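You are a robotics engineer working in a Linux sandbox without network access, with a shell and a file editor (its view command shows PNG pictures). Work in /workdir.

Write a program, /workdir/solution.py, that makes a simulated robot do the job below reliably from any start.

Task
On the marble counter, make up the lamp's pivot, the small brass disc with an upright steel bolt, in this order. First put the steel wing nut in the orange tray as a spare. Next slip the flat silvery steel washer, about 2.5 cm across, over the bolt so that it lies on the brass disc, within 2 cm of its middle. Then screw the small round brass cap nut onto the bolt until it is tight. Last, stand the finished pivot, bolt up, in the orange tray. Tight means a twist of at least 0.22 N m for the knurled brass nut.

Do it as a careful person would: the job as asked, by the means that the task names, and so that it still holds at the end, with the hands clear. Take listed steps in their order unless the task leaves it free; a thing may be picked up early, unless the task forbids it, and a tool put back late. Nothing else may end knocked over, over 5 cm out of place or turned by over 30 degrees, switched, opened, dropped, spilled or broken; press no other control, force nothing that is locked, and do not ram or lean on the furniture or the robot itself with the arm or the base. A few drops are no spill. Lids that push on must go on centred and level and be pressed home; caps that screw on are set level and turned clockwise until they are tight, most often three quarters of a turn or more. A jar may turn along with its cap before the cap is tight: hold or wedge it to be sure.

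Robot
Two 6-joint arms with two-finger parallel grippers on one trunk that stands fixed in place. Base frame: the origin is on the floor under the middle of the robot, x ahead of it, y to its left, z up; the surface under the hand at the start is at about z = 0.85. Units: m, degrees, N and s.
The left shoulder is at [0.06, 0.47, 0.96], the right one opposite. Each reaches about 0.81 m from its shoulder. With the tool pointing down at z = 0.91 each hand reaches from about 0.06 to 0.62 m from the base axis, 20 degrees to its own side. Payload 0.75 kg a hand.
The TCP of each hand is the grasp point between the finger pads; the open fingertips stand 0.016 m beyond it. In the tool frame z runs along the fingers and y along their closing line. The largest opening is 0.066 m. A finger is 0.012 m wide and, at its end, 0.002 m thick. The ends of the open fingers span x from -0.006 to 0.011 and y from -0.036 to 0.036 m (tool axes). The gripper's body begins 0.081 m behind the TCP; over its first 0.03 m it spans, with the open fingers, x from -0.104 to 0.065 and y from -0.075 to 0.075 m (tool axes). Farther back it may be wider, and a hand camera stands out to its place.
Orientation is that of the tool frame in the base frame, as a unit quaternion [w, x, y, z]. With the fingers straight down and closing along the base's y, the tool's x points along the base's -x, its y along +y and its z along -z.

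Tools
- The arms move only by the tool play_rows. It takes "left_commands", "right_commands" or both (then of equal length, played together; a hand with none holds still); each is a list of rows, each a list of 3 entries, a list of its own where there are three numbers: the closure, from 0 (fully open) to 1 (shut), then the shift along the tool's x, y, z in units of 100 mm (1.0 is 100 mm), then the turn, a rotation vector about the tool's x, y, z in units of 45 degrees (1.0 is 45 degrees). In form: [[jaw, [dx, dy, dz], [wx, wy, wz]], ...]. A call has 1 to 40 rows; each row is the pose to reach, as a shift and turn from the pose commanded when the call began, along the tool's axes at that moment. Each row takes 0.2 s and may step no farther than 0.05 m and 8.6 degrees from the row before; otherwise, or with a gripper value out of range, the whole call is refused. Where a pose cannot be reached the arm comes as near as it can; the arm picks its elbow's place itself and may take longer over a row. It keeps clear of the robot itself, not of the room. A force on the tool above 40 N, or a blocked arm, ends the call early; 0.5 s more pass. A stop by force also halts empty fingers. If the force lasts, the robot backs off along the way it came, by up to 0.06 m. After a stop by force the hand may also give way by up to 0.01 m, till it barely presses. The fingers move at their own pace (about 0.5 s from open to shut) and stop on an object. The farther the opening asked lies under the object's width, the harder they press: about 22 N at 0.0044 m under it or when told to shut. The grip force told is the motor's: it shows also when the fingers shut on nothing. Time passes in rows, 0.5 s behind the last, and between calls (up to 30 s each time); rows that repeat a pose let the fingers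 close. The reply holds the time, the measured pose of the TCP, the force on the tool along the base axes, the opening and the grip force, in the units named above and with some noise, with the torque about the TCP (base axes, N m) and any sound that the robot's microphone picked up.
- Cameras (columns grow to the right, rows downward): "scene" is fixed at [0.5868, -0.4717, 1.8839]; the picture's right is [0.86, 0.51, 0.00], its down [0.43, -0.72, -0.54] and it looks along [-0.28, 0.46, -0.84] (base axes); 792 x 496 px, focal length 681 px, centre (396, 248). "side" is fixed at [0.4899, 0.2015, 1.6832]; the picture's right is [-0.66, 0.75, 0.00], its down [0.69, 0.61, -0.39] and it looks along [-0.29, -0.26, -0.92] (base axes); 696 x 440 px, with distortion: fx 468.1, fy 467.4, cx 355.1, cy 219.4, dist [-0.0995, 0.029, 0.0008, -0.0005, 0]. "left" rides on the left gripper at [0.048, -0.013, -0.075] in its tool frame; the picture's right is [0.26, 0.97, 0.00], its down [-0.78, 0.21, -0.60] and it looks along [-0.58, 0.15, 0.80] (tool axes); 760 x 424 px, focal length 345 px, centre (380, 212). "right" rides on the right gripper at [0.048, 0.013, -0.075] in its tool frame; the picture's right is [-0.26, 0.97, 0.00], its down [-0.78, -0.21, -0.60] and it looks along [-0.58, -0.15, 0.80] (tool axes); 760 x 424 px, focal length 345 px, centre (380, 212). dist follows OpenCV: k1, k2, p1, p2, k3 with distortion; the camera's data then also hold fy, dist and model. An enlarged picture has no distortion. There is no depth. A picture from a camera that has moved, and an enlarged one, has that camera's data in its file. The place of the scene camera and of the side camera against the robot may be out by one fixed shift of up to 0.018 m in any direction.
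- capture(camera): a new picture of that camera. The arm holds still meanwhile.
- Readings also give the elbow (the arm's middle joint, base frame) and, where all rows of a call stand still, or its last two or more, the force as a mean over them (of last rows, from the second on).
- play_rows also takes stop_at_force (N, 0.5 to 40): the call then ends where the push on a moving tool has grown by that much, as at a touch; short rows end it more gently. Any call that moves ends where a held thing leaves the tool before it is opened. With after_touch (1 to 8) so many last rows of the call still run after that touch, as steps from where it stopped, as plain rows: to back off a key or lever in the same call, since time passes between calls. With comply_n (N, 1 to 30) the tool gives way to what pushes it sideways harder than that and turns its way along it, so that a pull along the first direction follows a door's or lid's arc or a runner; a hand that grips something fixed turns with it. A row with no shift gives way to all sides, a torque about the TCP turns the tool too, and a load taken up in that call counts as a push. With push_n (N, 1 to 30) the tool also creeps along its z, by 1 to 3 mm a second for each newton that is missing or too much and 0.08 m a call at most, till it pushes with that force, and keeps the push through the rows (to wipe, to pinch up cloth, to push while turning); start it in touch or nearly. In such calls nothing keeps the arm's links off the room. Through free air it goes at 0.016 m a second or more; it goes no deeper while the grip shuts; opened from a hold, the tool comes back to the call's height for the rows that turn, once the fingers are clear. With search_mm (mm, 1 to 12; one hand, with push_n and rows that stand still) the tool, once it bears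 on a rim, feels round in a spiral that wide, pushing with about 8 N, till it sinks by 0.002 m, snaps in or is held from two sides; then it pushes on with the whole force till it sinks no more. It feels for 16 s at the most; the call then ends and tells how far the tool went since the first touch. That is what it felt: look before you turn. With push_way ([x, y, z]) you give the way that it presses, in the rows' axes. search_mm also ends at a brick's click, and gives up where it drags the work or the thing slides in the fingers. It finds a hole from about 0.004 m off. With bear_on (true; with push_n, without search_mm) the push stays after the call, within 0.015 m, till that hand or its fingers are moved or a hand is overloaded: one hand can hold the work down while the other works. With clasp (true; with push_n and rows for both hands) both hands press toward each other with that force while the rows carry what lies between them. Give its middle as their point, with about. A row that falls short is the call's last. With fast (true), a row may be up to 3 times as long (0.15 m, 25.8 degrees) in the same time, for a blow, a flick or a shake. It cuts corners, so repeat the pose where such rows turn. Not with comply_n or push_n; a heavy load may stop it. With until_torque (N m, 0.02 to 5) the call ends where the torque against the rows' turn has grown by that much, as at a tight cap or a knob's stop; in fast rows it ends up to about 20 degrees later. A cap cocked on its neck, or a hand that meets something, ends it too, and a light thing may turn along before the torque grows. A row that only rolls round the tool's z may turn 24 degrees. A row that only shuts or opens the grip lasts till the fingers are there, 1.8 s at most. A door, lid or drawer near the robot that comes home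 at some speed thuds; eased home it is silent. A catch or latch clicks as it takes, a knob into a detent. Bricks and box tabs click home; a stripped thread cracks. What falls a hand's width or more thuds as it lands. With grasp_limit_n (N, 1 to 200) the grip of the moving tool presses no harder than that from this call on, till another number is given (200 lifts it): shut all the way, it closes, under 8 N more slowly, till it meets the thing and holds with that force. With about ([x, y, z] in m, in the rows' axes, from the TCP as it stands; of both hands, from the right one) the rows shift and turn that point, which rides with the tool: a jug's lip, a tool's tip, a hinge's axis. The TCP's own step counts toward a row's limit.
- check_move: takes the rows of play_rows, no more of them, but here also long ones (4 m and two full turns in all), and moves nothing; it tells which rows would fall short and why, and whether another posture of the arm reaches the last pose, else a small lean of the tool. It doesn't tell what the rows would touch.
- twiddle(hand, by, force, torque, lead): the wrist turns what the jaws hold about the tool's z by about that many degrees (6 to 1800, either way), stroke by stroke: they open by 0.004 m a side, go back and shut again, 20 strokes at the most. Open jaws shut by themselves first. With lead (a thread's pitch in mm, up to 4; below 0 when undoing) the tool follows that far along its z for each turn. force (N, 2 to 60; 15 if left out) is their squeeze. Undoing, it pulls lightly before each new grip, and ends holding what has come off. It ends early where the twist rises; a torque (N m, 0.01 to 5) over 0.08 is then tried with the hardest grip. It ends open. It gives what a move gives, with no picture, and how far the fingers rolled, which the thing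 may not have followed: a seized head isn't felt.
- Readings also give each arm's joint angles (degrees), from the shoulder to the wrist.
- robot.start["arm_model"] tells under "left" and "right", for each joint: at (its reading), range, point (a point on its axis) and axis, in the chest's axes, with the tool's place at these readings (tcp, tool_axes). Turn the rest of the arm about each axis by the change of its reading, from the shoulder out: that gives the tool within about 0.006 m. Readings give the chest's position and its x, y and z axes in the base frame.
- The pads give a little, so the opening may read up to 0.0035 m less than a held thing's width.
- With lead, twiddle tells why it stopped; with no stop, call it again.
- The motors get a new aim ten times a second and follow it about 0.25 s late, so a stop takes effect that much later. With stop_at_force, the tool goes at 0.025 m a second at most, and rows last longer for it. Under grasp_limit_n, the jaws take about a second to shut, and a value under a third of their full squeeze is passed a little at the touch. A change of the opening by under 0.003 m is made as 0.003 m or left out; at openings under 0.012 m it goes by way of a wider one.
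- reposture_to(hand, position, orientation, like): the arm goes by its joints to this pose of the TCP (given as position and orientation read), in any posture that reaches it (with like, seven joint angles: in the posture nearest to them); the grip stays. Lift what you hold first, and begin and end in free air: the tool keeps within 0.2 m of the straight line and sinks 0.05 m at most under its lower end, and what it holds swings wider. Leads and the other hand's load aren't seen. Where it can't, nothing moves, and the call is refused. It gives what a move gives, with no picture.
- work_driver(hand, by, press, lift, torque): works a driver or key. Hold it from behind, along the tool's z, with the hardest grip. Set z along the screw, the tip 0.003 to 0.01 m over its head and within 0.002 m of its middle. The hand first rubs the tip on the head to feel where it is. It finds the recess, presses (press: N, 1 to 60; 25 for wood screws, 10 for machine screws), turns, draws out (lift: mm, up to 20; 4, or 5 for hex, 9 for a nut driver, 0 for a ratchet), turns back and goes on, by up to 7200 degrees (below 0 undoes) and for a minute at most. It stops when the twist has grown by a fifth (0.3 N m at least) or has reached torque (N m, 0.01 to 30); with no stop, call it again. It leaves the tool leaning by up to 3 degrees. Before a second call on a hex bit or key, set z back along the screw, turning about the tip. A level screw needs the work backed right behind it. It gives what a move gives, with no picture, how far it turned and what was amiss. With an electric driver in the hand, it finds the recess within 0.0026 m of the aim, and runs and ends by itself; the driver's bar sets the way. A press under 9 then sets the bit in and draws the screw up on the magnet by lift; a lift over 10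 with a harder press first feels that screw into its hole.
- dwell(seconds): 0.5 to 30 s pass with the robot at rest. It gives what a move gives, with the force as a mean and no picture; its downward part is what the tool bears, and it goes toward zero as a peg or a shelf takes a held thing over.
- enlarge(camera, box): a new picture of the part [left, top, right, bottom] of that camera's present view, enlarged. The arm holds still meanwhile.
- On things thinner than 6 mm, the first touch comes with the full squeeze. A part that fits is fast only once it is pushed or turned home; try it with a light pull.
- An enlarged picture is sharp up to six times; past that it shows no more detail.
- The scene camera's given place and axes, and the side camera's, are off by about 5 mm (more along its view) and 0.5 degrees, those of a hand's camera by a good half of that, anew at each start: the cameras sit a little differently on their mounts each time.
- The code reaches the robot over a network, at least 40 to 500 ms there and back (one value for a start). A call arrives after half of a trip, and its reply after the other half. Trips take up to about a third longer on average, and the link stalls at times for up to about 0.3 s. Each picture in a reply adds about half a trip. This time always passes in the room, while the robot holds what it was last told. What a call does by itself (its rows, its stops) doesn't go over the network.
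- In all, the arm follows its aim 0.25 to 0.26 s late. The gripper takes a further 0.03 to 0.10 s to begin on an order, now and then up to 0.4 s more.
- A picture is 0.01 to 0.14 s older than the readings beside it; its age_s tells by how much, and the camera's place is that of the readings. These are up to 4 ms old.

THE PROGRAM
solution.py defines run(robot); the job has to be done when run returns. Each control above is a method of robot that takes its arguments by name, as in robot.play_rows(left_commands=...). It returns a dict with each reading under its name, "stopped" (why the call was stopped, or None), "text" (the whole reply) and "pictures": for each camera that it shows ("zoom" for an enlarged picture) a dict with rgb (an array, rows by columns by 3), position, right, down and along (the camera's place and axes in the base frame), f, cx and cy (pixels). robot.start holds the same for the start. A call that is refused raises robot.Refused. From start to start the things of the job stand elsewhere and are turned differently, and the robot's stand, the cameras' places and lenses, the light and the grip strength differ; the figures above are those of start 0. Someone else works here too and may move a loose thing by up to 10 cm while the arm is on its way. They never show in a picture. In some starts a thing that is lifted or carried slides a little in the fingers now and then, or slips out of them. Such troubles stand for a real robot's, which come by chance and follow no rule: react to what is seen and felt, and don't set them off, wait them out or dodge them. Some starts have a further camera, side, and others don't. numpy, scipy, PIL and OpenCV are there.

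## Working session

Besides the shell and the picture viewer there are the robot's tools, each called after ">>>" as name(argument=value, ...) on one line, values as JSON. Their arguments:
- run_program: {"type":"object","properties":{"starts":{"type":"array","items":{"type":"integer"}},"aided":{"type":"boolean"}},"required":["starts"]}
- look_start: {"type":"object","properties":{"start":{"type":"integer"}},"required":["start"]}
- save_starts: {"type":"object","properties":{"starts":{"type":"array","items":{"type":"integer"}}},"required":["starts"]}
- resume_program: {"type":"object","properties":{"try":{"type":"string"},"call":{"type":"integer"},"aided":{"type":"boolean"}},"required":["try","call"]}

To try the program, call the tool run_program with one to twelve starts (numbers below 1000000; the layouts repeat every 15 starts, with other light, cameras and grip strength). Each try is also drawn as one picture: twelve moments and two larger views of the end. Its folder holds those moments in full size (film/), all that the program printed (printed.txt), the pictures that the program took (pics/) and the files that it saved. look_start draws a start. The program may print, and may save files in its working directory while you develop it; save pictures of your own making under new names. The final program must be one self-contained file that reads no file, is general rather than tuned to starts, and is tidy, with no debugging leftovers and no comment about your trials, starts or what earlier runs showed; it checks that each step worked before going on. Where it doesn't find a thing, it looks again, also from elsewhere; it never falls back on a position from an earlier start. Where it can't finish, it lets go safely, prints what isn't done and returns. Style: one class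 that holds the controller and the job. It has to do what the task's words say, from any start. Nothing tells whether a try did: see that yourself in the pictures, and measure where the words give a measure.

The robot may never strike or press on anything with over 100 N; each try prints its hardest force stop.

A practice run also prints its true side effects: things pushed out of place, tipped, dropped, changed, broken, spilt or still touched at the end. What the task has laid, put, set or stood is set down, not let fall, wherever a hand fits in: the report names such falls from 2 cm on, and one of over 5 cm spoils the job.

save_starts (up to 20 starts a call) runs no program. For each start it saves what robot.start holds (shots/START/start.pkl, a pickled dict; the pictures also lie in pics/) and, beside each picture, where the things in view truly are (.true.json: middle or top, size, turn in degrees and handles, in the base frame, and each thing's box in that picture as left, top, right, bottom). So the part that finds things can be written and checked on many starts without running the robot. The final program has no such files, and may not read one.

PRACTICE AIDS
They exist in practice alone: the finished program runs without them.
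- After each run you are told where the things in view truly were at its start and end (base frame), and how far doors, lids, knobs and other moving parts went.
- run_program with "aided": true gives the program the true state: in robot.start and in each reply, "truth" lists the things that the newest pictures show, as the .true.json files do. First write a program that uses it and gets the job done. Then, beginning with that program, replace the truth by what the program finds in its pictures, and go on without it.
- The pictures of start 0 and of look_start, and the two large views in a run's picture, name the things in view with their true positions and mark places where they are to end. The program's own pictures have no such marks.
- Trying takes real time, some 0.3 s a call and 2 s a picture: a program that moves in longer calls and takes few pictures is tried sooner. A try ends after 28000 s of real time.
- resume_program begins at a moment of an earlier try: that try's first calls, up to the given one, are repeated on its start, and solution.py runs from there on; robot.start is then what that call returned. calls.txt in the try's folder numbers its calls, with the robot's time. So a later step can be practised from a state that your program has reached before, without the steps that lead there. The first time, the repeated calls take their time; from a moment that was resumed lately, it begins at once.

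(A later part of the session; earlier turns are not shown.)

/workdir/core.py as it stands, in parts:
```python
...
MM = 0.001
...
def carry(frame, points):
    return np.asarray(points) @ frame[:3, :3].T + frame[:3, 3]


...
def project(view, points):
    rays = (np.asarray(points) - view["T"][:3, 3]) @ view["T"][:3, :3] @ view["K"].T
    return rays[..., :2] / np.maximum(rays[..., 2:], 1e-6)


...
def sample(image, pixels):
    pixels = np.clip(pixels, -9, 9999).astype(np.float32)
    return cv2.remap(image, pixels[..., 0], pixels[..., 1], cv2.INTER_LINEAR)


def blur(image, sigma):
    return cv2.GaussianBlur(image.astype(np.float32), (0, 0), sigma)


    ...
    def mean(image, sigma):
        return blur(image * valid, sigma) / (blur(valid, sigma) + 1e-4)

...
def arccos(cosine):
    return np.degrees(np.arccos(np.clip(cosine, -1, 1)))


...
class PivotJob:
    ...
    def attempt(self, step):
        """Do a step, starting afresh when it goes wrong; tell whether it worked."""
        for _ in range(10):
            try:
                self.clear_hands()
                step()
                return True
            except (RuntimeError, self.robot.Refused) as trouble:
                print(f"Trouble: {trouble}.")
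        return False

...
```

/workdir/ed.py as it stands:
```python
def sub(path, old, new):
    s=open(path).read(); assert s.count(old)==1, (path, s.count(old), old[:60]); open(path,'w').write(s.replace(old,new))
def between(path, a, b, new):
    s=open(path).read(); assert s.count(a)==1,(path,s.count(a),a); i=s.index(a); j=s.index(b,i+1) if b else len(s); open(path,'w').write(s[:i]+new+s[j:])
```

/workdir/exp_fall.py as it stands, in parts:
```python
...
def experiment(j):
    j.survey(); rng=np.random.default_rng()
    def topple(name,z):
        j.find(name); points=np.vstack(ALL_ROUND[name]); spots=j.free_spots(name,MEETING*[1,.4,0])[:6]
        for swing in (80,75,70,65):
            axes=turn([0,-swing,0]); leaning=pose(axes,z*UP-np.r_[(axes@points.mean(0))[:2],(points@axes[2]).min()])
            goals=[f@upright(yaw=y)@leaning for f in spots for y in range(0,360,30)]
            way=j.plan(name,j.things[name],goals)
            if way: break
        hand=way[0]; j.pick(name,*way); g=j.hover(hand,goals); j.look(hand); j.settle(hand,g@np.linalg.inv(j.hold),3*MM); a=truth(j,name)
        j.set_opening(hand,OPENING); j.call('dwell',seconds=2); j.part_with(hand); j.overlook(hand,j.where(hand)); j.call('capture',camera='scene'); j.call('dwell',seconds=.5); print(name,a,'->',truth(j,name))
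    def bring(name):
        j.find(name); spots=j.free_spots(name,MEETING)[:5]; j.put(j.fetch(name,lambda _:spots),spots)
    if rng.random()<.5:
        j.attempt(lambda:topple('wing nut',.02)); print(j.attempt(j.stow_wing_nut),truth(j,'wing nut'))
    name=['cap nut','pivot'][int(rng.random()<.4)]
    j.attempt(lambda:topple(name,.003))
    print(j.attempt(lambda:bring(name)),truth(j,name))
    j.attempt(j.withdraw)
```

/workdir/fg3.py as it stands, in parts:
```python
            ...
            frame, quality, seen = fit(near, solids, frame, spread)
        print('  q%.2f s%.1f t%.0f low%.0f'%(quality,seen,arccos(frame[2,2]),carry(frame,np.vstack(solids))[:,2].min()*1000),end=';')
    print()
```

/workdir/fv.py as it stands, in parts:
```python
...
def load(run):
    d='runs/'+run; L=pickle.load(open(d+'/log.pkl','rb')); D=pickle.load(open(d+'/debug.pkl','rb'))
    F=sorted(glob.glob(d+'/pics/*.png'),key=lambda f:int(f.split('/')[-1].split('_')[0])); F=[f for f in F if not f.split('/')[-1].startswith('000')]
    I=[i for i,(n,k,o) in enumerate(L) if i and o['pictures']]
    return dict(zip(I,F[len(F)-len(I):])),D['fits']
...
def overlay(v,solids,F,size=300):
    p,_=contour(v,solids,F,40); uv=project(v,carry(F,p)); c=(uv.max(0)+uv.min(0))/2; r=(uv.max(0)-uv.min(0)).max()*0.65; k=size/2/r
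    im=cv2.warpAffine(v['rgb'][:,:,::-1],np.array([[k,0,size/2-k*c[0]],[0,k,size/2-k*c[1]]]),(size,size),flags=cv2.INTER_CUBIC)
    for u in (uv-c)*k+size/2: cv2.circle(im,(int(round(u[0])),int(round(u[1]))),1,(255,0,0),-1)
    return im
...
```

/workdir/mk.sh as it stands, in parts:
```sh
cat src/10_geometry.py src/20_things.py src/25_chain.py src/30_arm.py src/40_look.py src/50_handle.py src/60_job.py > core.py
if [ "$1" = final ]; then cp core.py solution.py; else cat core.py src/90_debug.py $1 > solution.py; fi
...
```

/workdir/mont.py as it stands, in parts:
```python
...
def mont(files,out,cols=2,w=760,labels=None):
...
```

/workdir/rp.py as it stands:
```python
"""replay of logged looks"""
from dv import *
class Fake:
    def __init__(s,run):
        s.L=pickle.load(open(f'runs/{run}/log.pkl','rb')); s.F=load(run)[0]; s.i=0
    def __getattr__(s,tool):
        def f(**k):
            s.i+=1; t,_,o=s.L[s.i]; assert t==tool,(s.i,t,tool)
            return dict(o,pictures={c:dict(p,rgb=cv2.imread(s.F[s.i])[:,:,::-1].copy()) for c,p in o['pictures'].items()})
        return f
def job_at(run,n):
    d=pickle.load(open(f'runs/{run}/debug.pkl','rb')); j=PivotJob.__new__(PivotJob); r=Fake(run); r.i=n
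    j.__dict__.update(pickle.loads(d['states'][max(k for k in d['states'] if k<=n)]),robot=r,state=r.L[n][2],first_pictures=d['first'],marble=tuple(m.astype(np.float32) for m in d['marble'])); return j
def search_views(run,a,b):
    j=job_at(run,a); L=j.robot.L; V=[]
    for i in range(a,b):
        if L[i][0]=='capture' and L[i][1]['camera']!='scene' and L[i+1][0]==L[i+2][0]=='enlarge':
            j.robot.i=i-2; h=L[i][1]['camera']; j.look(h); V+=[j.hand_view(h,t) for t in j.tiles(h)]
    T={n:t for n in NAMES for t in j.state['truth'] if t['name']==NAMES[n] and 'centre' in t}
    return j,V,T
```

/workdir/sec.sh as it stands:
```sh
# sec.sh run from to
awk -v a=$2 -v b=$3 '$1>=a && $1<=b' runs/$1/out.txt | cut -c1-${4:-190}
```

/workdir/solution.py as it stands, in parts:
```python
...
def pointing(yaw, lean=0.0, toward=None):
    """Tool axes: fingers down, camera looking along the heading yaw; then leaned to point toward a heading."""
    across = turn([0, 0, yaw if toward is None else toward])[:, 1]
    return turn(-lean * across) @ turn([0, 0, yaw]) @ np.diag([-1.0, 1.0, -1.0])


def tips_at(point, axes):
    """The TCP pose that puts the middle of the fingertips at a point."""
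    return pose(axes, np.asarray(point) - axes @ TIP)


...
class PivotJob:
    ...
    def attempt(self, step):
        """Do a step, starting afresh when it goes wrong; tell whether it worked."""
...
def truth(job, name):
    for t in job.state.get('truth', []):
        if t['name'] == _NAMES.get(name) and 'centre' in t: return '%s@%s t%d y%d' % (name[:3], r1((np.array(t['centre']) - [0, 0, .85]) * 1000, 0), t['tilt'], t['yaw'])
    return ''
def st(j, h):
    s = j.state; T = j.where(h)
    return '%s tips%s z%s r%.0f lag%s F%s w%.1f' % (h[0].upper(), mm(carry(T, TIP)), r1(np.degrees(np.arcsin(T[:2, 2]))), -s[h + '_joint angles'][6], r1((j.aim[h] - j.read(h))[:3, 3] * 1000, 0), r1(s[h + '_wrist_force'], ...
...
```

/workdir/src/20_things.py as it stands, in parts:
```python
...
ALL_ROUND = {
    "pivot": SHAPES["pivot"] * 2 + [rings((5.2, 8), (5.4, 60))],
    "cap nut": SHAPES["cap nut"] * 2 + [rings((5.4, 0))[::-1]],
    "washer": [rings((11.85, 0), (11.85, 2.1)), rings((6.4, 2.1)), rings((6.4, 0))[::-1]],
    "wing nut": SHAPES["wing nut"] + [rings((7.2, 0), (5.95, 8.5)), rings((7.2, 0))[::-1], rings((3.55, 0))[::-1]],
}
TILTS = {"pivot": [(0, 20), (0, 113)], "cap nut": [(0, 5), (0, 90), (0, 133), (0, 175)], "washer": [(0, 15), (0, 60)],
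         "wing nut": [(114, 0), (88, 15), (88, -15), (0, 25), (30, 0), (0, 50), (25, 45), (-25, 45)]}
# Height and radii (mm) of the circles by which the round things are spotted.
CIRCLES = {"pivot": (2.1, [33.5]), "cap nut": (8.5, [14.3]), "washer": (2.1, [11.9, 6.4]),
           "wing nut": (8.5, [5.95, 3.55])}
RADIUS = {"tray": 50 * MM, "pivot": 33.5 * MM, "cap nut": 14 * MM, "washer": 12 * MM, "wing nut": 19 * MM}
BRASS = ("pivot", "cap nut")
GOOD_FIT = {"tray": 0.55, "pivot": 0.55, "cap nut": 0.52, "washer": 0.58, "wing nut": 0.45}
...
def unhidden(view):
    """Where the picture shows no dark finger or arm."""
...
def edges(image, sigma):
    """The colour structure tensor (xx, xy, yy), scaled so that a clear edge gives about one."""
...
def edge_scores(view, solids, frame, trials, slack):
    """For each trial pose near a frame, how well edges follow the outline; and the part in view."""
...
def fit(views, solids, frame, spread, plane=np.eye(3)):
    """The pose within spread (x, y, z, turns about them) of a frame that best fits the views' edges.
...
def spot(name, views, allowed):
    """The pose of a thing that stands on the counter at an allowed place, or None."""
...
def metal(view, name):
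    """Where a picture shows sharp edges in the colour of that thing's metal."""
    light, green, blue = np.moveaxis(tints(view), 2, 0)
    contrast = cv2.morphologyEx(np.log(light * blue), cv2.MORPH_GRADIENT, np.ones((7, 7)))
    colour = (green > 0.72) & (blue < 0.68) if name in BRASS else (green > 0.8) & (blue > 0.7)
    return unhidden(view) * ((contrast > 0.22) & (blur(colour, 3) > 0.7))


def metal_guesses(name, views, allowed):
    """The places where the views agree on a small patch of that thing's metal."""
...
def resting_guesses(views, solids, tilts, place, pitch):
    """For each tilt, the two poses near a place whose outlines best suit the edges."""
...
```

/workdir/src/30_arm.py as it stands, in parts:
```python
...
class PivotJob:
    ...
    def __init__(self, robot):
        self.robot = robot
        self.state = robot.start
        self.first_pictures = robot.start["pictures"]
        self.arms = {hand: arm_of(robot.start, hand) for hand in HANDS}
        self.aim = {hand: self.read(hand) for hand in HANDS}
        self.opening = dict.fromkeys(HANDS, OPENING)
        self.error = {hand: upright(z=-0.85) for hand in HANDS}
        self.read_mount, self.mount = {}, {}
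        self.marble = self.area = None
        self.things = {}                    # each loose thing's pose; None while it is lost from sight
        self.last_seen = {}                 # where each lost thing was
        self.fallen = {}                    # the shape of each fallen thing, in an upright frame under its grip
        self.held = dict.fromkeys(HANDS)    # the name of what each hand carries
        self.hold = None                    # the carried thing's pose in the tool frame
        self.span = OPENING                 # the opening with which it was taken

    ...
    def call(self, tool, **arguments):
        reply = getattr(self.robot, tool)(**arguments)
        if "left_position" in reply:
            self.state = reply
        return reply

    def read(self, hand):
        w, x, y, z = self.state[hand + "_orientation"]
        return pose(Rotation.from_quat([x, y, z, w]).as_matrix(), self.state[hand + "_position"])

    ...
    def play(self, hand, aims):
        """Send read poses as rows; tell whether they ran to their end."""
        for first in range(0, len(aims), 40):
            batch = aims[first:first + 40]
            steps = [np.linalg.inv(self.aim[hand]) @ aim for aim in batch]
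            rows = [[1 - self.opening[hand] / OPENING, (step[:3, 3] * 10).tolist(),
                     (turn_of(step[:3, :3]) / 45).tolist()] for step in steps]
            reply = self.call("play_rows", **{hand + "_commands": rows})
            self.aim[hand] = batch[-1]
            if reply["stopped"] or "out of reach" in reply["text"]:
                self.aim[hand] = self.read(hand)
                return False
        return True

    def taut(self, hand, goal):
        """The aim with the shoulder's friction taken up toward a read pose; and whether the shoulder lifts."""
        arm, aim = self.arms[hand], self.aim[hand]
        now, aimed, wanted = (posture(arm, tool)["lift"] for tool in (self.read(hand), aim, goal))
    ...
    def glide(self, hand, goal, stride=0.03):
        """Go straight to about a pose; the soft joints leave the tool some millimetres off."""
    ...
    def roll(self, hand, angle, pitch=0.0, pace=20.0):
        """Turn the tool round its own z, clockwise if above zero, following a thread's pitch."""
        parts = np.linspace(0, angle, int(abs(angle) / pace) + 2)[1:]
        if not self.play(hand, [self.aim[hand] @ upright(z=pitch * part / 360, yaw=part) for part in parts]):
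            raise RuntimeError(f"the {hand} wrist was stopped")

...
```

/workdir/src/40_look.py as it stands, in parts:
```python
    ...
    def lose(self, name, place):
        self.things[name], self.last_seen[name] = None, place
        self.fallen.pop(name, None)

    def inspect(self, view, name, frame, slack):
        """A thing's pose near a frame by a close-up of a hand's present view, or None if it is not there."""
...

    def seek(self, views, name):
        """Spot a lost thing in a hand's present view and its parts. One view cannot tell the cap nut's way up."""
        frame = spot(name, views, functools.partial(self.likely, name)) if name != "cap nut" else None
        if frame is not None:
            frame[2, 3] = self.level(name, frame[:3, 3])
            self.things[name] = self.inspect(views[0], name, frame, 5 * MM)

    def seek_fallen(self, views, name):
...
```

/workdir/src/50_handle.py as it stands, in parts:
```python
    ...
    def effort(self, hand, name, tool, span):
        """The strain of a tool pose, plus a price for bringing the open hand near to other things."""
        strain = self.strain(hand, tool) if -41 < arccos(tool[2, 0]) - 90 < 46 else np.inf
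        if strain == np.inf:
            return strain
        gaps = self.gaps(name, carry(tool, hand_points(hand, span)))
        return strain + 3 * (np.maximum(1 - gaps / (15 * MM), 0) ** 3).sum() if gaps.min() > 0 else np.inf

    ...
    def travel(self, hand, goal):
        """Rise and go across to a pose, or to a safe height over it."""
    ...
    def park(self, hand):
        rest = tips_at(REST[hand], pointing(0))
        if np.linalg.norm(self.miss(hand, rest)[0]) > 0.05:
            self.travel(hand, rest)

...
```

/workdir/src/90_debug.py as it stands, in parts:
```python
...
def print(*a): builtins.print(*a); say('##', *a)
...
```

>>> run_program(starts=[1,3,5,6,9,12], aided=true)

```text
start 1: the program ran to its end; ended at 184 s after 156 calls; force stops 0; side effects: none; picture: runs/025_start1/film.png
truly, at the start (base frame, m): wing nut middle [0.37, 0.029, 0.86], turned 112.0 degrees; orange sponge dish middle [0.338, -0.083, 0.861], turned -166.0 degrees; washer middle [0.283, 0.155, 0.851], turned 48.0 degrees; brass pivot disc middle [0.392, 0.106, 0.88], turned -68.0 degrees; orange sponge dish top [0.338, -0.083, 0.853], turned -166.0 degrees; knurled brass nut middle [0.33, 0.2, 0.859], turned -90.0 degrees; lamp arm middle [0.483, 0.338, 0.882], turned -172.0 degrees; lamp arm middle [0.473, 0.418, 0.882], turned -166.0 degrees; plywood offcut middle [0.303, -0.302, 0.856], turned -90.0 degrees; two-pin lamp plug middle [0.599, 0.256, 0.857], turned -90.0 degrees; brass hub cover middle [0.652, 0.362, 0.913], turned -172.0 degrees; crumpled clear wrapper middle [0.6, 0.083, 0.854]; long brown board middle [0.681, 0.25, 0.877], turned -75.0 degrees; white carrier bag middle [0.435, 0.599, 0.877]; wood block middle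 [0.666, 0.013, 0.861], turned -90.0 degrees
truly, at the end (base frame, m): wing nut middle [0.37, 0.029, 0.86], turned 112.0 degrees; orange sponge dish middle [0.338, -0.083, 0.861], turned -166.0 degrees; washer middle [0.283, 0.155, 0.851], turned 48.0 degrees; brass pivot disc middle [0.374, 0.14, 0.88], turned -85.0 degrees; orange sponge dish top [0.338, -0.083, 0.853], turned -166.0 degrees; plywood offcut middle [0.303, -0.302, 0.856], turned -90.0 degrees; knurled brass nut middle [0.33, 0.2, 0.859], turned -90.0 degrees; lamp arm middle [0.473, 0.418, 0.882], turned -166.0 degrees; lamp arm middle [0.483, 0.338, 0.882], turned -172.0 degrees; white carrier bag middle [0.435, 0.599, 0.877]; two-pin lamp plug middle [0.599, 0.256, 0.857], turned -90.0 degrees; brass hub cover middle [0.652, 0.362, 0.913], turned -172.0 degrees; heat gun middle [0.422, 0.7, 0.881], turned -98.0 degrees; heat gun cord middle [0.279, 0.433, 0.585]
pivot piv@(329 86 40) t80 y-65 -> piv@(364 102 30) t0 y-86
True piv@(374 140 30) t0 y-85

start 3: the program ran to its end; ended at 873 s after 656 calls; force stops 5, the hardest at 54 N; side effects: none; picture: runs/025_start3/film.png
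truly, at the start (base frame, m): wing nut middle [0.447, 0.071, 0.86], turned -148.0 degrees; orange sponge dish middle [0.332, -0.063, 0.861], turned 88.0 degrees; washer middle [0.367, 0.043, 0.851], turned -88.0 degrees; brass pivot disc middle [0.408, 0.17, 0.88], turned -119.0 degrees; orange sponge dish top [0.332, -0.063, 0.853], turned 88.0 degrees; knurled brass nut middle [0.33, 0.2, 0.859], turned -90.0 degrees; plywood offcut middle [0.303, -0.302, 0.856], turned -90.0 degrees; lamp arm middle [0.483, 0.338, 0.882], turned -172.0 degrees; lamp arm middle [0.473, 0.418, 0.882], turned -166.0 degrees; crumpled clear wrapper middle [0.6, 0.083, 0.854]; two-pin lamp plug middle [0.599, 0.257, 0.857], turned -90.0 degrees; wood block middle [0.666, 0.013, 0.861], turned -90.0 degrees; brass hub cover middle [0.652, 0.362, 0.913], turned -172.0 degrees
truly, at the end (base frame, m): wing nut middle [0.33, -0.029, 0.86], turned 59.0 degrees; orange sponge dish middle [0.332, -0.063, 0.861], turned 88.0 degrees; washer middle [0.367, 0.043, 0.851], turned -88.0 degrees; brass pivot disc middle [0.408, 0.17, 0.88], turned -119.0 degrees; orange sponge dish top [0.332, -0.063, 0.853], turned 88.0 degrees; plywood offcut middle [0.303, -0.302, 0.856], turned -90.0 degrees; lamp arm middle [0.473, 0.418, 0.882], turned -166.0 degrees; lamp arm middle [0.483, 0.338, 0.882], turned -172.0 degrees; white carrier bag middle [0.435, 0.599, 0.877]; knurled brass nut middle [0.347, 0.124, 0.859], turned -92.0 degrees; two-pin lamp plug middle [0.599, 0.257, 0.857], turned -90.0 degrees; brass hub cover middle [0.652, 0.362, 0.913], turned -172.0 degrees; heat gun middle [0.422, 0.7, 0.881], turned -98.0 degrees; heat gun cord middle [0.279, 0.433, 0.585]
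truly, parts that move: left cupboard door turns from 0 (shut) to 100 (open) degrees: 2.2 at the start, 2.2 to 2.2 on the way, 2.2 at the end
Trouble: the fingers met something over the wing nut.
wing nut win@(355 91 40) t80 y26 -> win@(378 127 5) t114 y58
Trouble: the wing nut is not where it was expected.
True win@(330 -29 10) t90 y59
Trouble: the left hand was stopped.
Trouble: the left hand was stopped.
Trouble: the left hand was stopped.
Trouble: the cap nut has slipped from the fingers.
Trouble: the left hand was stopped.
Trouble: the left hand was stopped.
True cap@(347 124 9) t0 y-92

start 5: the program ran to its end; ended at 808 s after 635 calls; force stops 0; side effects: pivot tipped; picture: runs/025_start5/film.png
truly, at the start (base frame, m): wing nut middle [0.287, 0.005, 0.86], turned -102.0 degrees; orange sponge dish middle [0.417, -0.096, 0.861], turned -82.0 degrees; washer middle [0.444, 0.1, 0.851], turned 129.0 degrees; brass pivot disc middle [0.416, 0.187, 0.88], turned -178.0 degrees; orange sponge dish top [0.417, -0.096, 0.853], turned -82.0 degrees; knurled brass nut middle [0.33, 0.2, 0.859], turned -90.0 degrees; lamp arm middle [0.483, 0.338, 0.882], turned -172.0 degrees; plywood offcut middle [0.303, -0.302, 0.856], turned -90.0 degrees; lamp arm middle [0.473, 0.418, 0.882], turned -166.0 degrees; two-pin lamp plug middle [0.599, 0.256, 0.857], turned -90.0 degrees; brass hub cover middle [0.652, 0.362, 0.913], turned -172.0 degrees; crumpled clear wrapper middle [0.6, 0.083, 0.854]; long brown board middle [0.681, 0.25, 0.877], turned -75.0 degrees; white carrier bag middle [0.435, 0.599, 0.877]; wood block middle [0.666, 0.013, 0.861], turned -90.0 degrees
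truly, at the end (base frame, m): wing nut middle [0.287, 0.005, 0.86], turned -102.0 degrees; orange sponge dish middle [0.417, -0.096, 0.861], turned -82.0 degrees; washer middle [0.444, 0.1, 0.851], turned 129.0 degrees; brass pivot disc middle [0.33, 0.054, 0.868], turned 122.0 degrees; orange sponge dish top [0.417, -0.096, 0.853], turned -82.0 degrees; plywood offcut middle [0.303, -0.302, 0.856], turned -90.0 degrees; knurled brass nut middle [0.33, 0.2, 0.859], turned -90.0 degrees; lamp arm middle [0.473, 0.418, 0.882], turned -166.0 degrees; lamp arm middle [0.483, 0.339, 0.882], turned -172.0 degrees; two-pin lamp plug middle [0.599, 0.256, 0.857], turned -90.0 degrees; brass hub cover middle [0.652, 0.363, 0.913], turned -172.0 degrees; heat gun cord middle [0.279, 0.433, 0.585]
Trouble: the pivot is not where it was expected.
pivot piv@(356 70 43) t80 y118 -> piv@(330 54 18) t117 y122
Trouble: the pivot is not where it was expected.
Trouble: the pivot is nowhere to be seen.
Trouble: the pivot is nowhere to be seen.
Trouble: the pivot is nowhere to be seen.
Trouble: the pivot is nowhere to be seen.
Trouble: the pivot is nowhere to be seen.
False piv@(330 54 18) t117 y122

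start 6: the program ran to its end; ended at 1032 s after 629 calls; force stops 0; side effects: pivot tipped; picture: runs/025_start6/film.png
truly, at the start (base frame, m): wing nut middle [0.3, 0.063, 0.86], turned -13.0 degrees; orange sponge dish middle [0.413, -0.071, 0.861], turned 72.0 degrees; washer middle [0.284, 0.168, 0.851], turned 144.0 degrees; brass pivot disc middle [0.369, 0.126, 0.88], turned -94.0 degrees; orange sponge dish top [0.413, -0.071, 0.853], turned 72.0 degrees; knurled brass nut middle [0.33, 0.2, 0.859], turned -90.0 degrees; lamp arm middle [0.483, 0.338, 0.882], turned -172.0 degrees; plywood offcut middle [0.303, -0.302, 0.856], turned -90.0 degrees; lamp arm middle [0.473, 0.418, 0.882], turned -166.0 degrees; crumpled clear wrapper middle [0.6, 0.083, 0.854]; two-pin lamp plug middle [0.599, 0.256, 0.857], turned -90.0 degrees; wood block middle [0.666, 0.013, 0.861], turned -90.0 degrees; brass hub cover middle [0.652, 0.362, 0.913], turned -172.0 degrees
truly, at the end (base frame, m): wing nut middle [0.3, 0.063, 0.86], turned -13.0 degrees; orange sponge dish middle [0.413, -0.071, 0.861], turned 72.0 degrees; washer middle [0.284, 0.168, 0.851], turned 144.0 degrees; brass pivot disc middle [0.332, 0.022, 0.868], turned 56.0 degrees; orange sponge dish top [0.413, -0.071, 0.853], turned 72.0 degrees; plywood offcut middle [0.303, -0.302, 0.856], turned -90.0 degrees; knurled brass nut middle [0.33, 0.2, 0.859], turned -90.0 degrees; lamp arm middle [0.473, 0.418, 0.882], turned -166.0 degrees; lamp arm middle [0.483, 0.338, 0.882], turned -172.0 degrees; white carrier bag middle [0.435, 0.599, 0.877]; two-pin lamp plug middle [0.599, 0.256, 0.857], turned -90.0 degrees; brass hub cover middle [0.652, 0.362, 0.913],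 turned -172.0 degrees; heat gun middle [0.422, 0.7, 0.881], turned -98.0 degrees; heat gun cord middle [0.279, 0.433, 0.585]
pivot piv@(355 35 41) t79 y-149 -> piv@(332 22 18) t117 y56
Trouble: the pivot is not where it was expected.
Trouble: the pivot is nowhere to be seen.
Trouble: the pivot is nowhere to be seen.
Trouble: the pivot is nowhere to be seen.
Trouble: the pivot is nowhere to be seen.
Trouble: the pivot is nowhere to be seen.
False piv@(332 22 18) t117 y56

start 9: the program ran to its end; ended at 1472 s after 829 calls; force stops 4, the hardest at 46 N; side effects: none; picture: runs/025_start9/film.png
truly, at the start (base frame, m): wing nut middle [0.275, -0.109, 0.86], turned 11.0 degrees; orange sponge dish middle [0.418, -0.081, 0.861], turned 96.0 degrees; washer middle [0.387, 0.215, 0.851], turned -64.0 degrees; brass pivot disc middle [0.355, 0.101, 0.88], turned -11.0 degrees; orange sponge dish top [0.418, -0.081, 0.853], turned 96.0 degrees; knurled brass nut middle [0.33, 0.2, 0.859], turned -90.0 degrees; lamp arm middle [0.483, 0.338, 0.882], turned -172.0 degrees; lamp arm middle [0.473, 0.418, 0.882], turned -166.0 degrees; plywood offcut middle [0.303, -0.302, 0.856], turned -90.0 degrees; two-pin lamp plug middle [0.599, 0.257, 0.857], turned -90.0 degrees; brass hub cover middle [0.652, 0.362, 0.913], turned -172.0 degrees; crumpled clear wrapper middle [0.6, 0.083, 0.854]; long brown board middle [0.681, 0.25, 0.877], turned -75.0 degrees; white carrier bag middle [0.435, 0.599, 0.877]; wood block middle [0.666, 0.013, 0.861], turned -90.0 degrees
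truly, at the end (base frame, m): wing nut middle [0.445, 0.038, 0.86], turned -1.0 degrees; orange sponge dish middle [0.418, -0.081, 0.861], turned 96.0 degrees; washer middle [0.387, 0.215, 0.851], turned -64.0 degrees; brass pivot disc middle [0.355, 0.101, 0.88], turned -11.0 degrees; orange sponge dish top [0.418, -0.081, 0.853], turned 96.0 degrees; plywood offcut middle [0.303, -0.302, 0.856], turned -90.0 degrees; lamp arm middle [0.473, 0.418, 0.882], turned -166.0 degrees; lamp arm middle [0.483, 0.338, 0.882], turned -172.0 degrees; white carrier bag middle [0.435, 0.599, 0.877]; knurled brass nut middle [0.292, -0.006, 0.859], turned -30.0 degrees; two-pin lamp plug middle [0.599, 0.257, 0.857], turned -90.0 degrees; brass hub cover middle [0.652, 0.362, 0.913], turned -172.0 degrees; heat gun middle [0.422, 0.7, 0.881], turned -98.0 degrees; heat gun cord middle [0.279, 0.433, 0.585]
truly, parts that move: left cupboard door turns from 0 (shut) to 100 (open) degrees: 2.2 at the start, 2.2 to 2.2 on the way, 2.2 at the end
wing nut win@(377 39 38) t80 y178 -> win@(445 38 10) t180 y-1
Trouble: the wing nut is not where it was expected.
Trouble: the wing nut is not where it was expected.
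Trouble: the wing nut is not where it was expected.
Trouble: the wing nut is not where it was expected.
Trouble: the wing nut is not where it was expected.
Trouble: the wing nut is not where it was expected.
False win@(445 38 10) t180 y-1
Trouble: the left hand was stopped.
Trouble: the left hand was stopped.
Trouble: the left hand was stopped.
Trouble: the right hand was stopped.
Trouble: the right hand was stopped.
Trouble: the right hand was stopped.
True cap@(292 -6 9) t0 y-30

start 12: the program ran to its end; ended at 950 s after 540 calls; force stops 0; side effects: none; picture: runs/025_start12/film.png
truly, at the start (base frame, m): wing nut middle [0.335, 0.047, 0.86], turned 123.0 degrees; orange sponge dish middle [0.412, -0.104, 0.861], turned -177.0 degrees; washer middle [0.284, 0.095, 0.851], turned 66.0 degrees; brass pivot disc middle [0.36, 0.127, 0.88], turned 122.0 degrees; orange sponge dish top [0.412, -0.104, 0.853], turned -177.0 degrees; knurled brass nut middle [0.33, 0.2, 0.859], turned -90.0 degrees; lamp arm middle [0.483, 0.338, 0.882], turned -172.0 degrees; plywood offcut middle [0.303, -0.302, 0.856], turned -90.0 degrees; lamp arm middle [0.473, 0.418, 0.882], turned -166.0 degrees; two-pin lamp plug middle [0.599, 0.256, 0.857], turned -90.0 degrees; crumpled clear wrapper middle [0.6, 0.083, 0.854]; brass hub cover middle [0.652, 0.362, 0.913], turned -172.0 degrees; wood block middle [0.666, 0.013, 0.861], turned -90.0 degrees; long brown board middle [0.681, 0.25, 0.877], turned -75.0 degrees
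truly, at the end (base frame, m): wing nut middle [0.411, 0.047, 0.86], turned 0.0 degrees; orange sponge dish middle [0.412, -0.104, 0.861], turned -177.0 degrees; washer middle [0.284, 0.095, 0.851], turned 66.0 degrees; brass pivot disc middle [0.444, 0.117, 0.88], turned 123.0 degrees; orange sponge dish top [0.412, -0.104, 0.853], turned -177.0 degrees; plywood offcut middle [0.303, -0.302, 0.856], turned -90.0 degrees; lamp arm middle [0.473, 0.418, 0.882], turned -166.0 degrees; lamp arm middle [0.483, 0.338, 0.882], turned -172.0 degrees; white carrier bag middle [0.435, 0.599, 0.877]; two-pin lamp plug middle [0.599, 0.256, 0.857], turned -90.0 degrees; knurled brass nut middle [0.348, -0.012, 0.859], turned 168.0 degrees; brass hub cover middle [0.652, 0.362, 0.913], turned -172.0 degrees; heat gun middle [0.422, 0.7, 0.881], turned -98.0 degrees; heat gun cord middle [0.279, 0.433, 0.585]
wing nut win@(356 47 37) t79 y179 -> win@(411 47 10) t180 y0
Trouble: the wing nut is not where it was expected.
Trouble: the wing nut is not where it was expected.
Trouble: the wing nut is not where it was expected.
Trouble: the wing nut is not where it was expected.
Trouble: the wing nut is not where it was expected.
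Trouble: the wing nut is not where it was expected.
False win@(411 47 10) t180 y0
cap nut cap@(349 -12 23) t81 y151 -> cap@(332 -25 11) t133 y-139
Trouble: the cap nut is not where it was expected.
True cap@(348 -12 9) t0 y168
```

```bash
cd /workdir && grep -B2 -A1 "!! play" runs/025_start3/out.txt | cut -c1-250 | head -24; echo; grep -B2 "!! play" runs/025_start9/out.txt | cut -c1-250 | head -24
```

```text
272  set_opening x1 L tips(327.1 201.1 2.1) z(7.3 -7.1) r-0 lag(-1 2 -5) F(-3 6 4) w26.3 grip25
277 travel x5 L tips(353.6 85.0 73.5) z(61.6 21.8) r6 lag(-1 -1 -0) F(-3 18 3) w26.3 cap@(351 72 87) t81 y-133
281 !! play_rows stopped in row 4 (left hand): the force on the tool passed its limit at 52 N (the readings are from after the stop); the commanded pose is now the measured one
281 settle x2 miss(-4.2 8.7 -30.5) L tips(357.1 75.3 47.5) z(63.1 21.2) r-2 lag(0 0 0) F(-1 8 2) w26.3
--
335  set_opening x1 L tips(329.1 170.7 1.9) z(6.7 -7.0) r-4 lag(0 1 -5) F(-6 6 2) w26.3 grip25
340 travel x5 L tips(353.0 84.7 76.6) z(61.9 21.3) r6 lag(-0 -1 -4) F(-2 10 3) w26.3 cap@(349 72 90) t81 y-132
344 !! play_rows stopped in row 5 (left hand): the force on the tool passed its limit at 43 N (the readings are from after the stop); the commanded pose is now the measured one
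344 settle x2 miss(-3.5 9.3 -30.4) L tips(356.4 74.7 47.4) z(63.3 20.9) r-2 lag(0 0 0) F(-4 8 16) w26.3
--
402  set_opening x1 L tips(328.5 171.1 1.5) z(7.0 -7.1) r-4 lag(1 -0 -6) F(-1 2 6) w26.3 grip25
407 travel x5 L tips(351.9 87.4 77.2) z(61.3 21.8) r6 lag(1 -3 -4) F(-1 12 2) w26.3 cap@(349 73 90) t80 y-133
411 !! play_rows stopped in row 3 (left hand): the force on the tool passed its limit at 40 N (the readings are from after the stop); the commanded pose is now the measured one
411 settle x2 miss(-3.0 8.9 -30.4) L tips(355.9 75.1 47.4) z(63.0 21.3) r-2 lag(0 0 0) F(-1 -1 1) w26.3
--
477  lower x2 miss(0.7 -0.5 0.6) L tips(328.5 169.7 1.5) z(7.1 -7.1) r-4 lag(-1 1 -6) F(-4 3 2) w44.0 
478  set_opening x1 L tips(328.5 169.7 1.4) z(7.1 -7.1) r-4 lag(-1 1 -6) F(-2 1 6) w26.3 grip25
479 !! play_rows stopped in row 4 (left hand): the held thing left the tool; the commanded pose is now the measured one
480 travel x2 L tips(327.4 171.2 24.8) z(7.1 -7.1) r-5 lag(1 -2 -0) F(-7 9 -2) w0.0 
--
512  set_opening x1 L tips(321.9 170.1 2.3) z(7.1 -6.9) r-5 lag(-1 0 -4) F(-2 2 2) w26.6 grip25
517 travel x5 L tips(353.6 87.2 73.8) z(61.7 22.0) r6 lag(-1 -3 -1) F(-1 17 2) w26.6 cap@(351 74 87) t81 y-100
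521 !! play_rows stopped in row 5 (left hand): the force on the tool passed its limit at 54 N (the readings are from after the stop); the commanded pose is now the measured one
521 settle x2 miss(-4.4 9.2 -29.1) L tips(357.3 74.8 46.1) z(63.0 21.1) r-3 lag(0 0 0) F(-1 4 1) w26.6

446 travel x7 L tips(295.0 -5.8 74.5) z(71.5 7.4) r-75 lag(-2 -1 -0) F(-1 20 4) w26.6 cap@(310 -3 84) t85 y-84
448 !! not located 448
452 !! play_rows left hand out of reach, approached as far as the arm can: row 2 (row 2: the arm would meet the robot's body; short by 0.004 m and 0.0 degrees)
--
478   sight_hold x1 q0.63/0.64 hold(-4.6 0.9 18.2) up(10.0 0.0) cap@(325 205 19) t1 y-74
480   settle x2 miss(-0.9 -0.6 -0.2) L tips(311.6 203.6 9.6) z(-6.6 6.4) r-6 lag(3 -3 45) F(12 -12 -4) w26.6
481   !! play_rows stopped in row 3 (left hand): the force on the tool passed its limit at 40 N (the readings are from after the stop); the commanded pose is now the measured one
--
526  set_opening x1 L tips(313.3 200.0 1.9) z(0.1 -20.0) r65 lag(-0 0 -4) F(-5 4 6) w26.3 grip22
533 travel x7 L tips(295.4 -4.1 75.7) z(62.3 13.9) r14 lag(-3 -3 -2) F(-1 21 2) w26.3 cap@(314 7 84) t87 y-52
537 !! play_rows left hand out of reach, approached as far as the arm can: row 2 (row 2: the arm would meet the robot's body; short by 0.003 m and 0.0 degrees)
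--
612  set_opening x1 R tips(299.6 -22.6 1.1) z(2.5 9.8) r10 lag(-1 -2 -6) F(-3 -5 5) w26.9 grip22
616 travel x4 R tips(324.9 -41.5 97.9) z(62.0 -21.4) r15 lag(-2 -3 -6) F(2 2 4) w26.9 cap@(326 -36 99) t80 y27
623 !! play_rows stopped in row 3 (right hand): the force on the tool passed its limit at 46 N (the readings are from after the stop); the commanded pose is now the measured one
--
683  set_opening x1 R tips(298.6 -40.5 1.2) z(4.8 8.6) r-8 lag(-1 -1 -7) F(-3 -5 4) w26.3 grip22
688 travel x5 R tips(323.9 -43.0 98.6) z(61.6 -21.1) r14 lag(-1 -1 -7) F(2 2 4) w26.3 cap@(327 -38 98) t80 y38
696 !! play_rows stopped in row 3 (right hand): the force on the tool passed its limit at 44 N (the readings are from after the stop); the commanded pose is now the measured one
--
744  set_opening x1 R tips(315.8 -39.7 2.4) z(4.8 8.8) r-5 lag(1 -0 -7) F(-7 -9 2) w26.3 grip22
748 travel x4 R tips(323.8 -43.1 99.6) z(61.8 -21.3) r14 lag(-1 -1 -8) F(1 3 4) w26.3 cap@(328 -40 99) t81 y39
755 !! play_rows stopped in row 3 (right hand): the force on the tool passed its limit at 43 N (the readings are from after the stop); the commanded pose is now the measured one
```

```bash
cd /workdir && grep -m3 -E "> search|seek_fallen" runs/025_start6/out.txt;  grep -E "> search|seek_fallen" runs/025_start5/out.txt | head -5
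```

```text
85 > search pivot t239
105  seek_fallen x0 pivot tilt 0 False piv@(332 22 18) t117 y56
122  seek_fallen x0 pivot tilt 0 False piv@(332 22 18) t117 y56
42 > search pivot t118
95 > search pivot t238
116  seek_fallen x0 pivot tilt 0 False piv@(330 54 18) t117 y122
133  seek_fallen x0 pivot tilt 0 False piv@(330 54 18) t117 y122
156  seek_fallen x0 pivot tilt 0 False piv@(330 54 18) t117 y122
```

```bash
cd /workdir && sh sec.sh 025_start9 440 490 260; python3 - <<'E'
import pickle,numpy as np
L=pickle.load(open('runs/025_start9/log.pkl','rb'))
print(L[452][2]['text'][:600])
for i in range(449,482):
    t,k,o=L[i]
    if t=='play_rows' and 'left_commands' in k: print(i,len(k['left_commands']),(np.array(k['left_commands'][-1][1])*100).round(0),(np.array(k['left_commands'][0][1])*100).round(0),o['left_position'],o['left_wrist_force'],'R' if 'out of reach' in o['text'] else '')
E
grep -l "out of reach, app" runs/*/out.txt
```

```text
446 travel x7 L tips(295.0 -5.8 74.5) z(71.5 7.4) r-75 lag(-2 -1 -0) F(-1 20 4) w26.6 cap@(310 -3 84) t85 y-84
448 !! not located 448
452 !! play_rows left hand out of reach, approached as far as the arm can: row 2 (row 2: the arm would meet the robot's body; short by 0.004 m and 0.0 degrees)
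452 settle x4 miss(-2.2 1.6 -11.4) L tips(294.9 -8.4 25.8) z(72.6 7.2) r-81 lag(0 0 0) F(-5 16 28) w26.3
452 ## Trouble: the left hand was stopped.
452 > clear_hands  t2393
452  > put left t2393
466   travel x14 L tips(306.8 206.9 29.1) z(-10.0 7.7) r-3 lag(5 -4 49) F(-0 -1 -9) w26.6 cap@(321 205 37) t2 y-75
469   sight_hold x1 q0.63/0.66 hold(-3.9 0.4 17.6) up(10.0 0.0) cap@(322 205 37) t2 y-75
475   settle x6 miss(0.9 -1.3 -0.3) L tips(309.3 205.5 11.1) z(-7.4 7.4) r-6 lag(5 -3 46) F(6 -8 -6) w26.6
478   sight_hold x1 q0.63/0.64 hold(-4.6 0.9 18.2) up(10.0 0.0) cap@(325 205 19) t1 y-74
480   settle x2 miss(-0.9 -0.6 -0.2) L tips(311.6 203.6 9.6) z(-6.6 6.4) r-6 lag(3 -3 45) F(12 -12 -4) w26.6
481   !! play_rows stopped in row 3 (left hand): the force on the tool passed its limit at 40 N (the readings are from after the stop); the commanded pose is now the measured one
481   lower x1 miss(0.8 -1.8 5.8) L tips(309.4 205.4 1.0) z(-7.8 8.0) r-6 lag(0 0 0) F(7 -8 7) w26.6 cap@(325 204 10) t1 y-73
481  > let_go left t2491
487   lower x6 miss(0.2 -0.1 -0.8) L tips(309.2 205.5 0.8) z(-7.7 7.7) r-6 lag(-1 1 -6) F(-7 9 4) w26.6 cap@(325 205 10) t1 y-73
488   set_opening x1 L tips(312.9 208.5 1.2) z(-7.4 8.3) r-6 lag(-4 -2 -6) F(-4 10 4) w42.8 grip0
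490   travel x2 L tips(324.1 195.9 102.5) z(-6.7 7.3) r-6 lag(2 -2 -3) F(-11 10 -4) w43.7 
clock: 963.8
left_position: [0.2864, -0.0206, 0.8793]
left_orientation: [0.562, 0.229, 0.743, 0.281]
left_wrist_force: [-4.9, 15.5, 27.7]
left_wrist_torque: [0.33, 1.11, -0.52]
left_width: 0.0263
left_grip_force: 22.5
left_joint angles: [86.3, 53.3, 0.0, 71.1, -76.8, 87.7, 81.1]
left_elbow: [0.0781, 0.194, 1.091]
left hand out of reach, approached as far as the arm can: row 2 (row 2: the arm would meet the robot's body; short by 0.004 m and 0.0 degrees)
right_position: [0.2563, -0.3746, 1.0252]
right_orientation: [0.014, 0.047, 0.999, -0.001]
right_wrist_force: [0.2, -0.4, -0.7]
right_wrist_to
449 8 [ 41. -40.  12.] [ 0. -0.  0.] [0.2863, -0.0192, 0.8794] [-2.5, 21.1, 12.5] 
450 3 [ 7. -6.  1.] [0. 0. 0.] [0.2863, -0.0201, 0.8796] [-2.7, 24.8, 20.1] 
451 3 [ 8. -6.  1.] [-0.  0. -0.] [0.2864, -0.0205, 0.8794] [-3.9, 12.5, 23.2] 
452 3 [ 8. -6.  1.] [ 0.  0. -0.] [0.2864, -0.0206, 0.8793] [-4.9, 15.5, 27.7] R
453 7 [-47.  44. -14.] [-12.   9.  -3.] [0.285, -0.0181, 0.8932] [3.2, -20.8, -8.8] 
454 6 [-27.  24.  -8.] [ 0.  0. -0.] [0.285, -0.0185, 0.9272] [0.3, -3.9, -8.0] 
455 6 [51.  4. 20.] [-0.  0.  0.] [0.2888, 0.0198, 0.8936] [1.0, -19.3, -7.0] 
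456 6 [-22.  25. -15.] [0. 0. 0.] [0.2898, 0.0206, 0.9259] [0.1, 1.1, -9.1] 
457 7 [53. -9. 39.] [-0.  0.  0.] [0.2949, 0.0578, 0.8775] [3.6, -19.8, -6.3] 
458 6 [-15.  24. -23.] [-0.  0.  0.] [0.2959, 0.0593, 0.909] [-0.6, -0.2, -9.5] 
459 6 [37.  2. 44.] [ 0.  0. -0.] [0.302, 0.0964, 0.8725] [5.6, -18.0, -4.5] 
460 6 [ -9.  21. -30.] [-0. -0.  0.] [0.3023, 0.0982, 0.9066] [-0.1, -0.4, -8.7] 
461 6 [27.  9. 48.] [0. 0. 0.] [0.3084, 0.1344, 0.8721] [7.7, -16.7, -3.4] 
462 6 [ -2.  14. -33.] [-0. -0.  0.] [0.3086, 0.1366, 0.9037] [0.6, 0.1, -9.6] 
463 6 [21. 17. 48.] [ 0. -0.  0.] [0.3147, 0.1725, 0.8699] [10.5, -13.4, -3.8] 
464 6 [  2.   6. -36.] [0. 0. 0.] [0.315, 0.1756, 0.9029] [-0.2, -0.1, -9.7] 
465 5 [ 8. 11. 41.] [0. 0. 0.] [0.3202, 0.1908, 0.8793] [3.4, -5.6, 2.1] 
466 5 [  2.   1. -26.] [ 0.  0. -0.] [0.3175, 0.1945, 0.8914] [-0.1, -0.6, -9.2] 
470 4 [-3.  0. 49.] [ 1. -0. 32.] [0.32, 0.1918, 0.8632] [1.4, -0.6, 15.4] 
471 3 [ 1.  2. -7.] [0. 0. 0.] [0.3197, 0.1921, 0.8633] [8.3, -9.5, 7.5] 
472 3 [ 1.  2. -7.] [-0. -0.  0.] [0.3198, 0.1927, 0.8635] [8.3, -11.5, -2.7] 
473 3 [ 0.  1. -7.] [0. 0. 0.] [0.3207, 0.1952, 0.8671] [7.8, -10.5, -7.6] 
474 3 [-1. -1. -4.] [-0.  0.  0.] [0.3204, 0.1954, 0.8696] [3.6, -4.9, -8.8] 
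475 3 [-1. -1. -2.] [0. 0. 0.] [0.3202, 0.1946, 0.8731] [5.9, -7.5, -5.8] 
479 3 [-2. -1.  1.] [0. 0. 0.] [0.3225, 0.1919, 0.8738] [11.4, -11.1, -3.1] 
480 3 [ 1. -1.  1.] [-0. -0. -0.] [0.3218, 0.1927, 0.8722] [12.1, -11.8, -3.5] 
481 3 [ 5. -1. 37.] [ 4. -1. 35.] [0.3199, 0.194, 0.8634] [7.1, -8.3, 6.6] 
runs/011_start0/out.txt
runs/012_start0/out.txt
runs/016_start1/out.txt
runs/016_start3/out.txt
runs/016_start6/out.txt
runs/025_start9/out.txt
```

```bash
cd /workdir && grep -h "out of reach, app" runs/016_start[136]/out.txt | cut -c1-330 | head -4; cat > fg4.py <<'E'
from rp import *
for run,a,b in (('025_start6',85,106),('025_start5',95,117)):
  j,V,T=search_views(run,a,b); n='pivot'; p=np.array(T[n]['centre'])-[0,0,.85]
  al=functools.partial(j.likely,n)
  focused=[{"rgb": v["rgb"], "K": v["K"], "T": v["T"],"focus": (blur(metal(v, n), 5) > 0.1) * unhidden(v)} for v in V]
  middle = np.vstack(ALL_ROUND[n]).mean(0); solids, pitch = [x - middle for x in ALL_ROUND[n]], RADIUS[n] / 12; R=[]
  for place in metal_guesses(n,V,al):
    near = [v for v in focused if sample(unhidden(v), project(v, place + np.vstack(solids)[None])).any()]; print(((place-p)[:2]*1000).round(),len(near),end='')
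    for frame in resting_guesses(near, solids, TILTS[n], place, pitch):
        for spread in ([2 * pitch] * 3, [pitch, pitch, 0, 12, 12, 12], [pitch] * 3):
            frame, quality, seen = fit(near, solids, frame, spread)
        print('  q%.2f s%.1f t%.0f low%.0f'%(quality,seen,arccos(frame[2,2]),carry(frame,np.vstack(solids))[:,2].min()*1000),end=';'); R.append((quality,frame))
    print()
  F=max(R,key=lambda e:e[0])[1]
  ims=globals().get('ims',[])+[overlay(v,solids,F,200) for v in sorted(V,key=lambda v:-edge_scores(v,solids,F,F[None],MM)[1])[:3]]
mont(ims,'v/a.jpg',6,200,['']*len(ims))
E
python3 fg4.py
```

```text
64   !! play_rows right hand out of reach, approached as far as the arm can: row 2 (row 2: joint 6 at its end (1 is at the shoulder); short by 0.001 m and 3.0 degrees)
65   !! play_rows right hand out of reach, approached as far as the arm can: row 2 (row 2: joint 6 at its end (1 is at the shoulder); short by 0.002 m and 6.0 degrees)
126   !! play_rows right hand out of reach, approached as far as the arm can: row 3 (row 3: joint 6 at its end (1 is at the shoulder); short by 0.006 m and 10.0 degrees)
127   !! play_rows right hand out of reach, approached as far as the arm can: row 2 (row 2: joint 6 at its end (1 is at the shoulder); short by 0.004 m and 6.0 degrees)Traceback (most recent call last):
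  File "/workdir/fg4.py", line 14, in <module>
    F=max(R,key=lambda e:e[0])[1]
      ~~~^^^^^^^^^^^^^^^^^^^^^
ValueError: max() iterable argument is empty
```

View /workdir/v/a.jpg

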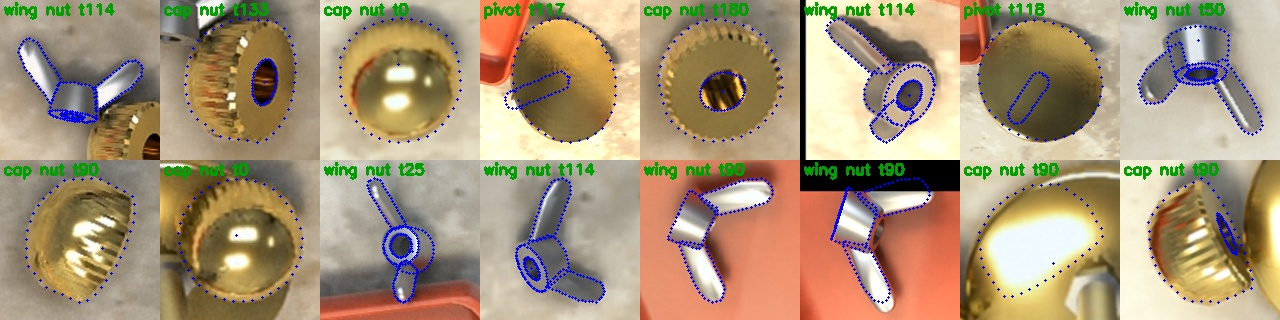

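```bash
cd /workdir && python3 - <<'E'
from ed import *
p='src/20_things.py'
sub(p,'''"""Where a picture shows sharp edges in the colour of that thing's metal."""''','''"""Where a picture has the colour of that thing's metal and, but for the smooth disc, sharp edges."""''')
sub(p,'((contrast > 0.22) & (blur(colour, 3) > 0.7))','(blur(colour, 3) > 0.7) * (name == "pivot" or contrast > 0.22)')
between(p,'TILTS = ','# Height and radii','''TILTS = {
    "pivot": [(0, 12), (0, 113)],
    "cap nut": [(0, 5), (0, 90), (0, 133), (0, 175)],
    "washer": [(0, 10), (0, 60)],
    "wing nut": [(0, 5), (0, 25), (0, 50), (0, 175), (30, 0), (114, 0), (88, 15), (88, -15), (25, 45), (-25, 45)],
}
''')
p='src/30_arm.py'
sub(p,'''            if reply["stopped"] or "out of reach" in reply["text"]:
                self.aim[hand] = self.read(hand)
                return False
        return True
''','''            if reply["stopped"] or "out of reach" in reply["text"]:
                self.aim[hand] = self.read(hand)
                if not reply["stopped"]:
                    self.call("reposture_to", hand=hand, position=reply[hand + "_position"],
                              orientation=reply[hand + "_orientation"], like=reply[hand + "_joint angles"])
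                return False
        return True
''')
sub(p,'"""Send read poses as rows; tell whether they ran to their end."""','"""Send read poses as rows; tell whether they ran to their end. If not, the arm is aimed at where it is."""')
sub(p,'''        self.fallen = {} ''','''        self.losses = collections.Counter()  # how often each thing has been lost
        self.fallen = {} ''')
p='src/40_look.py'
sub(p,'''        self.fallen.pop(name, None)
''','''        self.fallen.pop(name, None)
        self.losses[name] += 1
''')
between(p,'    def seek(self, views, name):','        if frame is not None:','''    def seek(self, views, name):
        """Spot a lost thing, taken as upright, in a hand's present view and its parts.

        That is left out for the cap nut, which looks alike any way up, and at times for what keeps getting lost."""
        doubtful = name == "cap nut" or name in TILTS and self.losses[name] % 3 == 0
        frame = None if doubtful else spot(name, views, functools.partial(self.likely, name))
''')
E
python3 - <<'E'
from ed import *
import os; os.chdir('/workdir')
between('exp_fall.py','    if rng.random()<.5:',None,'''    h='right'; j.travel(h,tips_at((.3,-.2,.16),pointing(0))); print(st(j,h))
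    try: j.glide(h,tips_at((.78,-.2,.2),pointing(0))) if rng.random()<.5 else j.roll(h,260)
    except Exception as e: print(repr(e))
    print(st(j,h)); j.park(h); print(st(j,h))
    j.attempt(lambda:topple('pivot',.008))
    print(j.attempt(lambda:bring('pivot')),truth(j,'pivot'))
    j.attempt(j.withdraw)
''')
E
sed -i 's/if -41 < arccos(tool\[2, 0\]) - 90 < 46 else/if -41 < arccos(tool[2, 0]) - 90 < 46 and abs(tool[2, 1]) < 0.3 else/' src/50_handle.py
sh mk.sh exp_fall.py; sed -i 's/for _ in range(10):/for _ in range(5):/' solution.py; python3 fg4.py
```

```text
Traceback (most recent call last):
  File "/workdir/fg4.py", line 14, in <module>
    F=max(R,key=lambda e:e[0])[1]
      ~~~^^^^^^^^^^^^^^^^^^^^^
ValueError: max() iterable argument is empty
```

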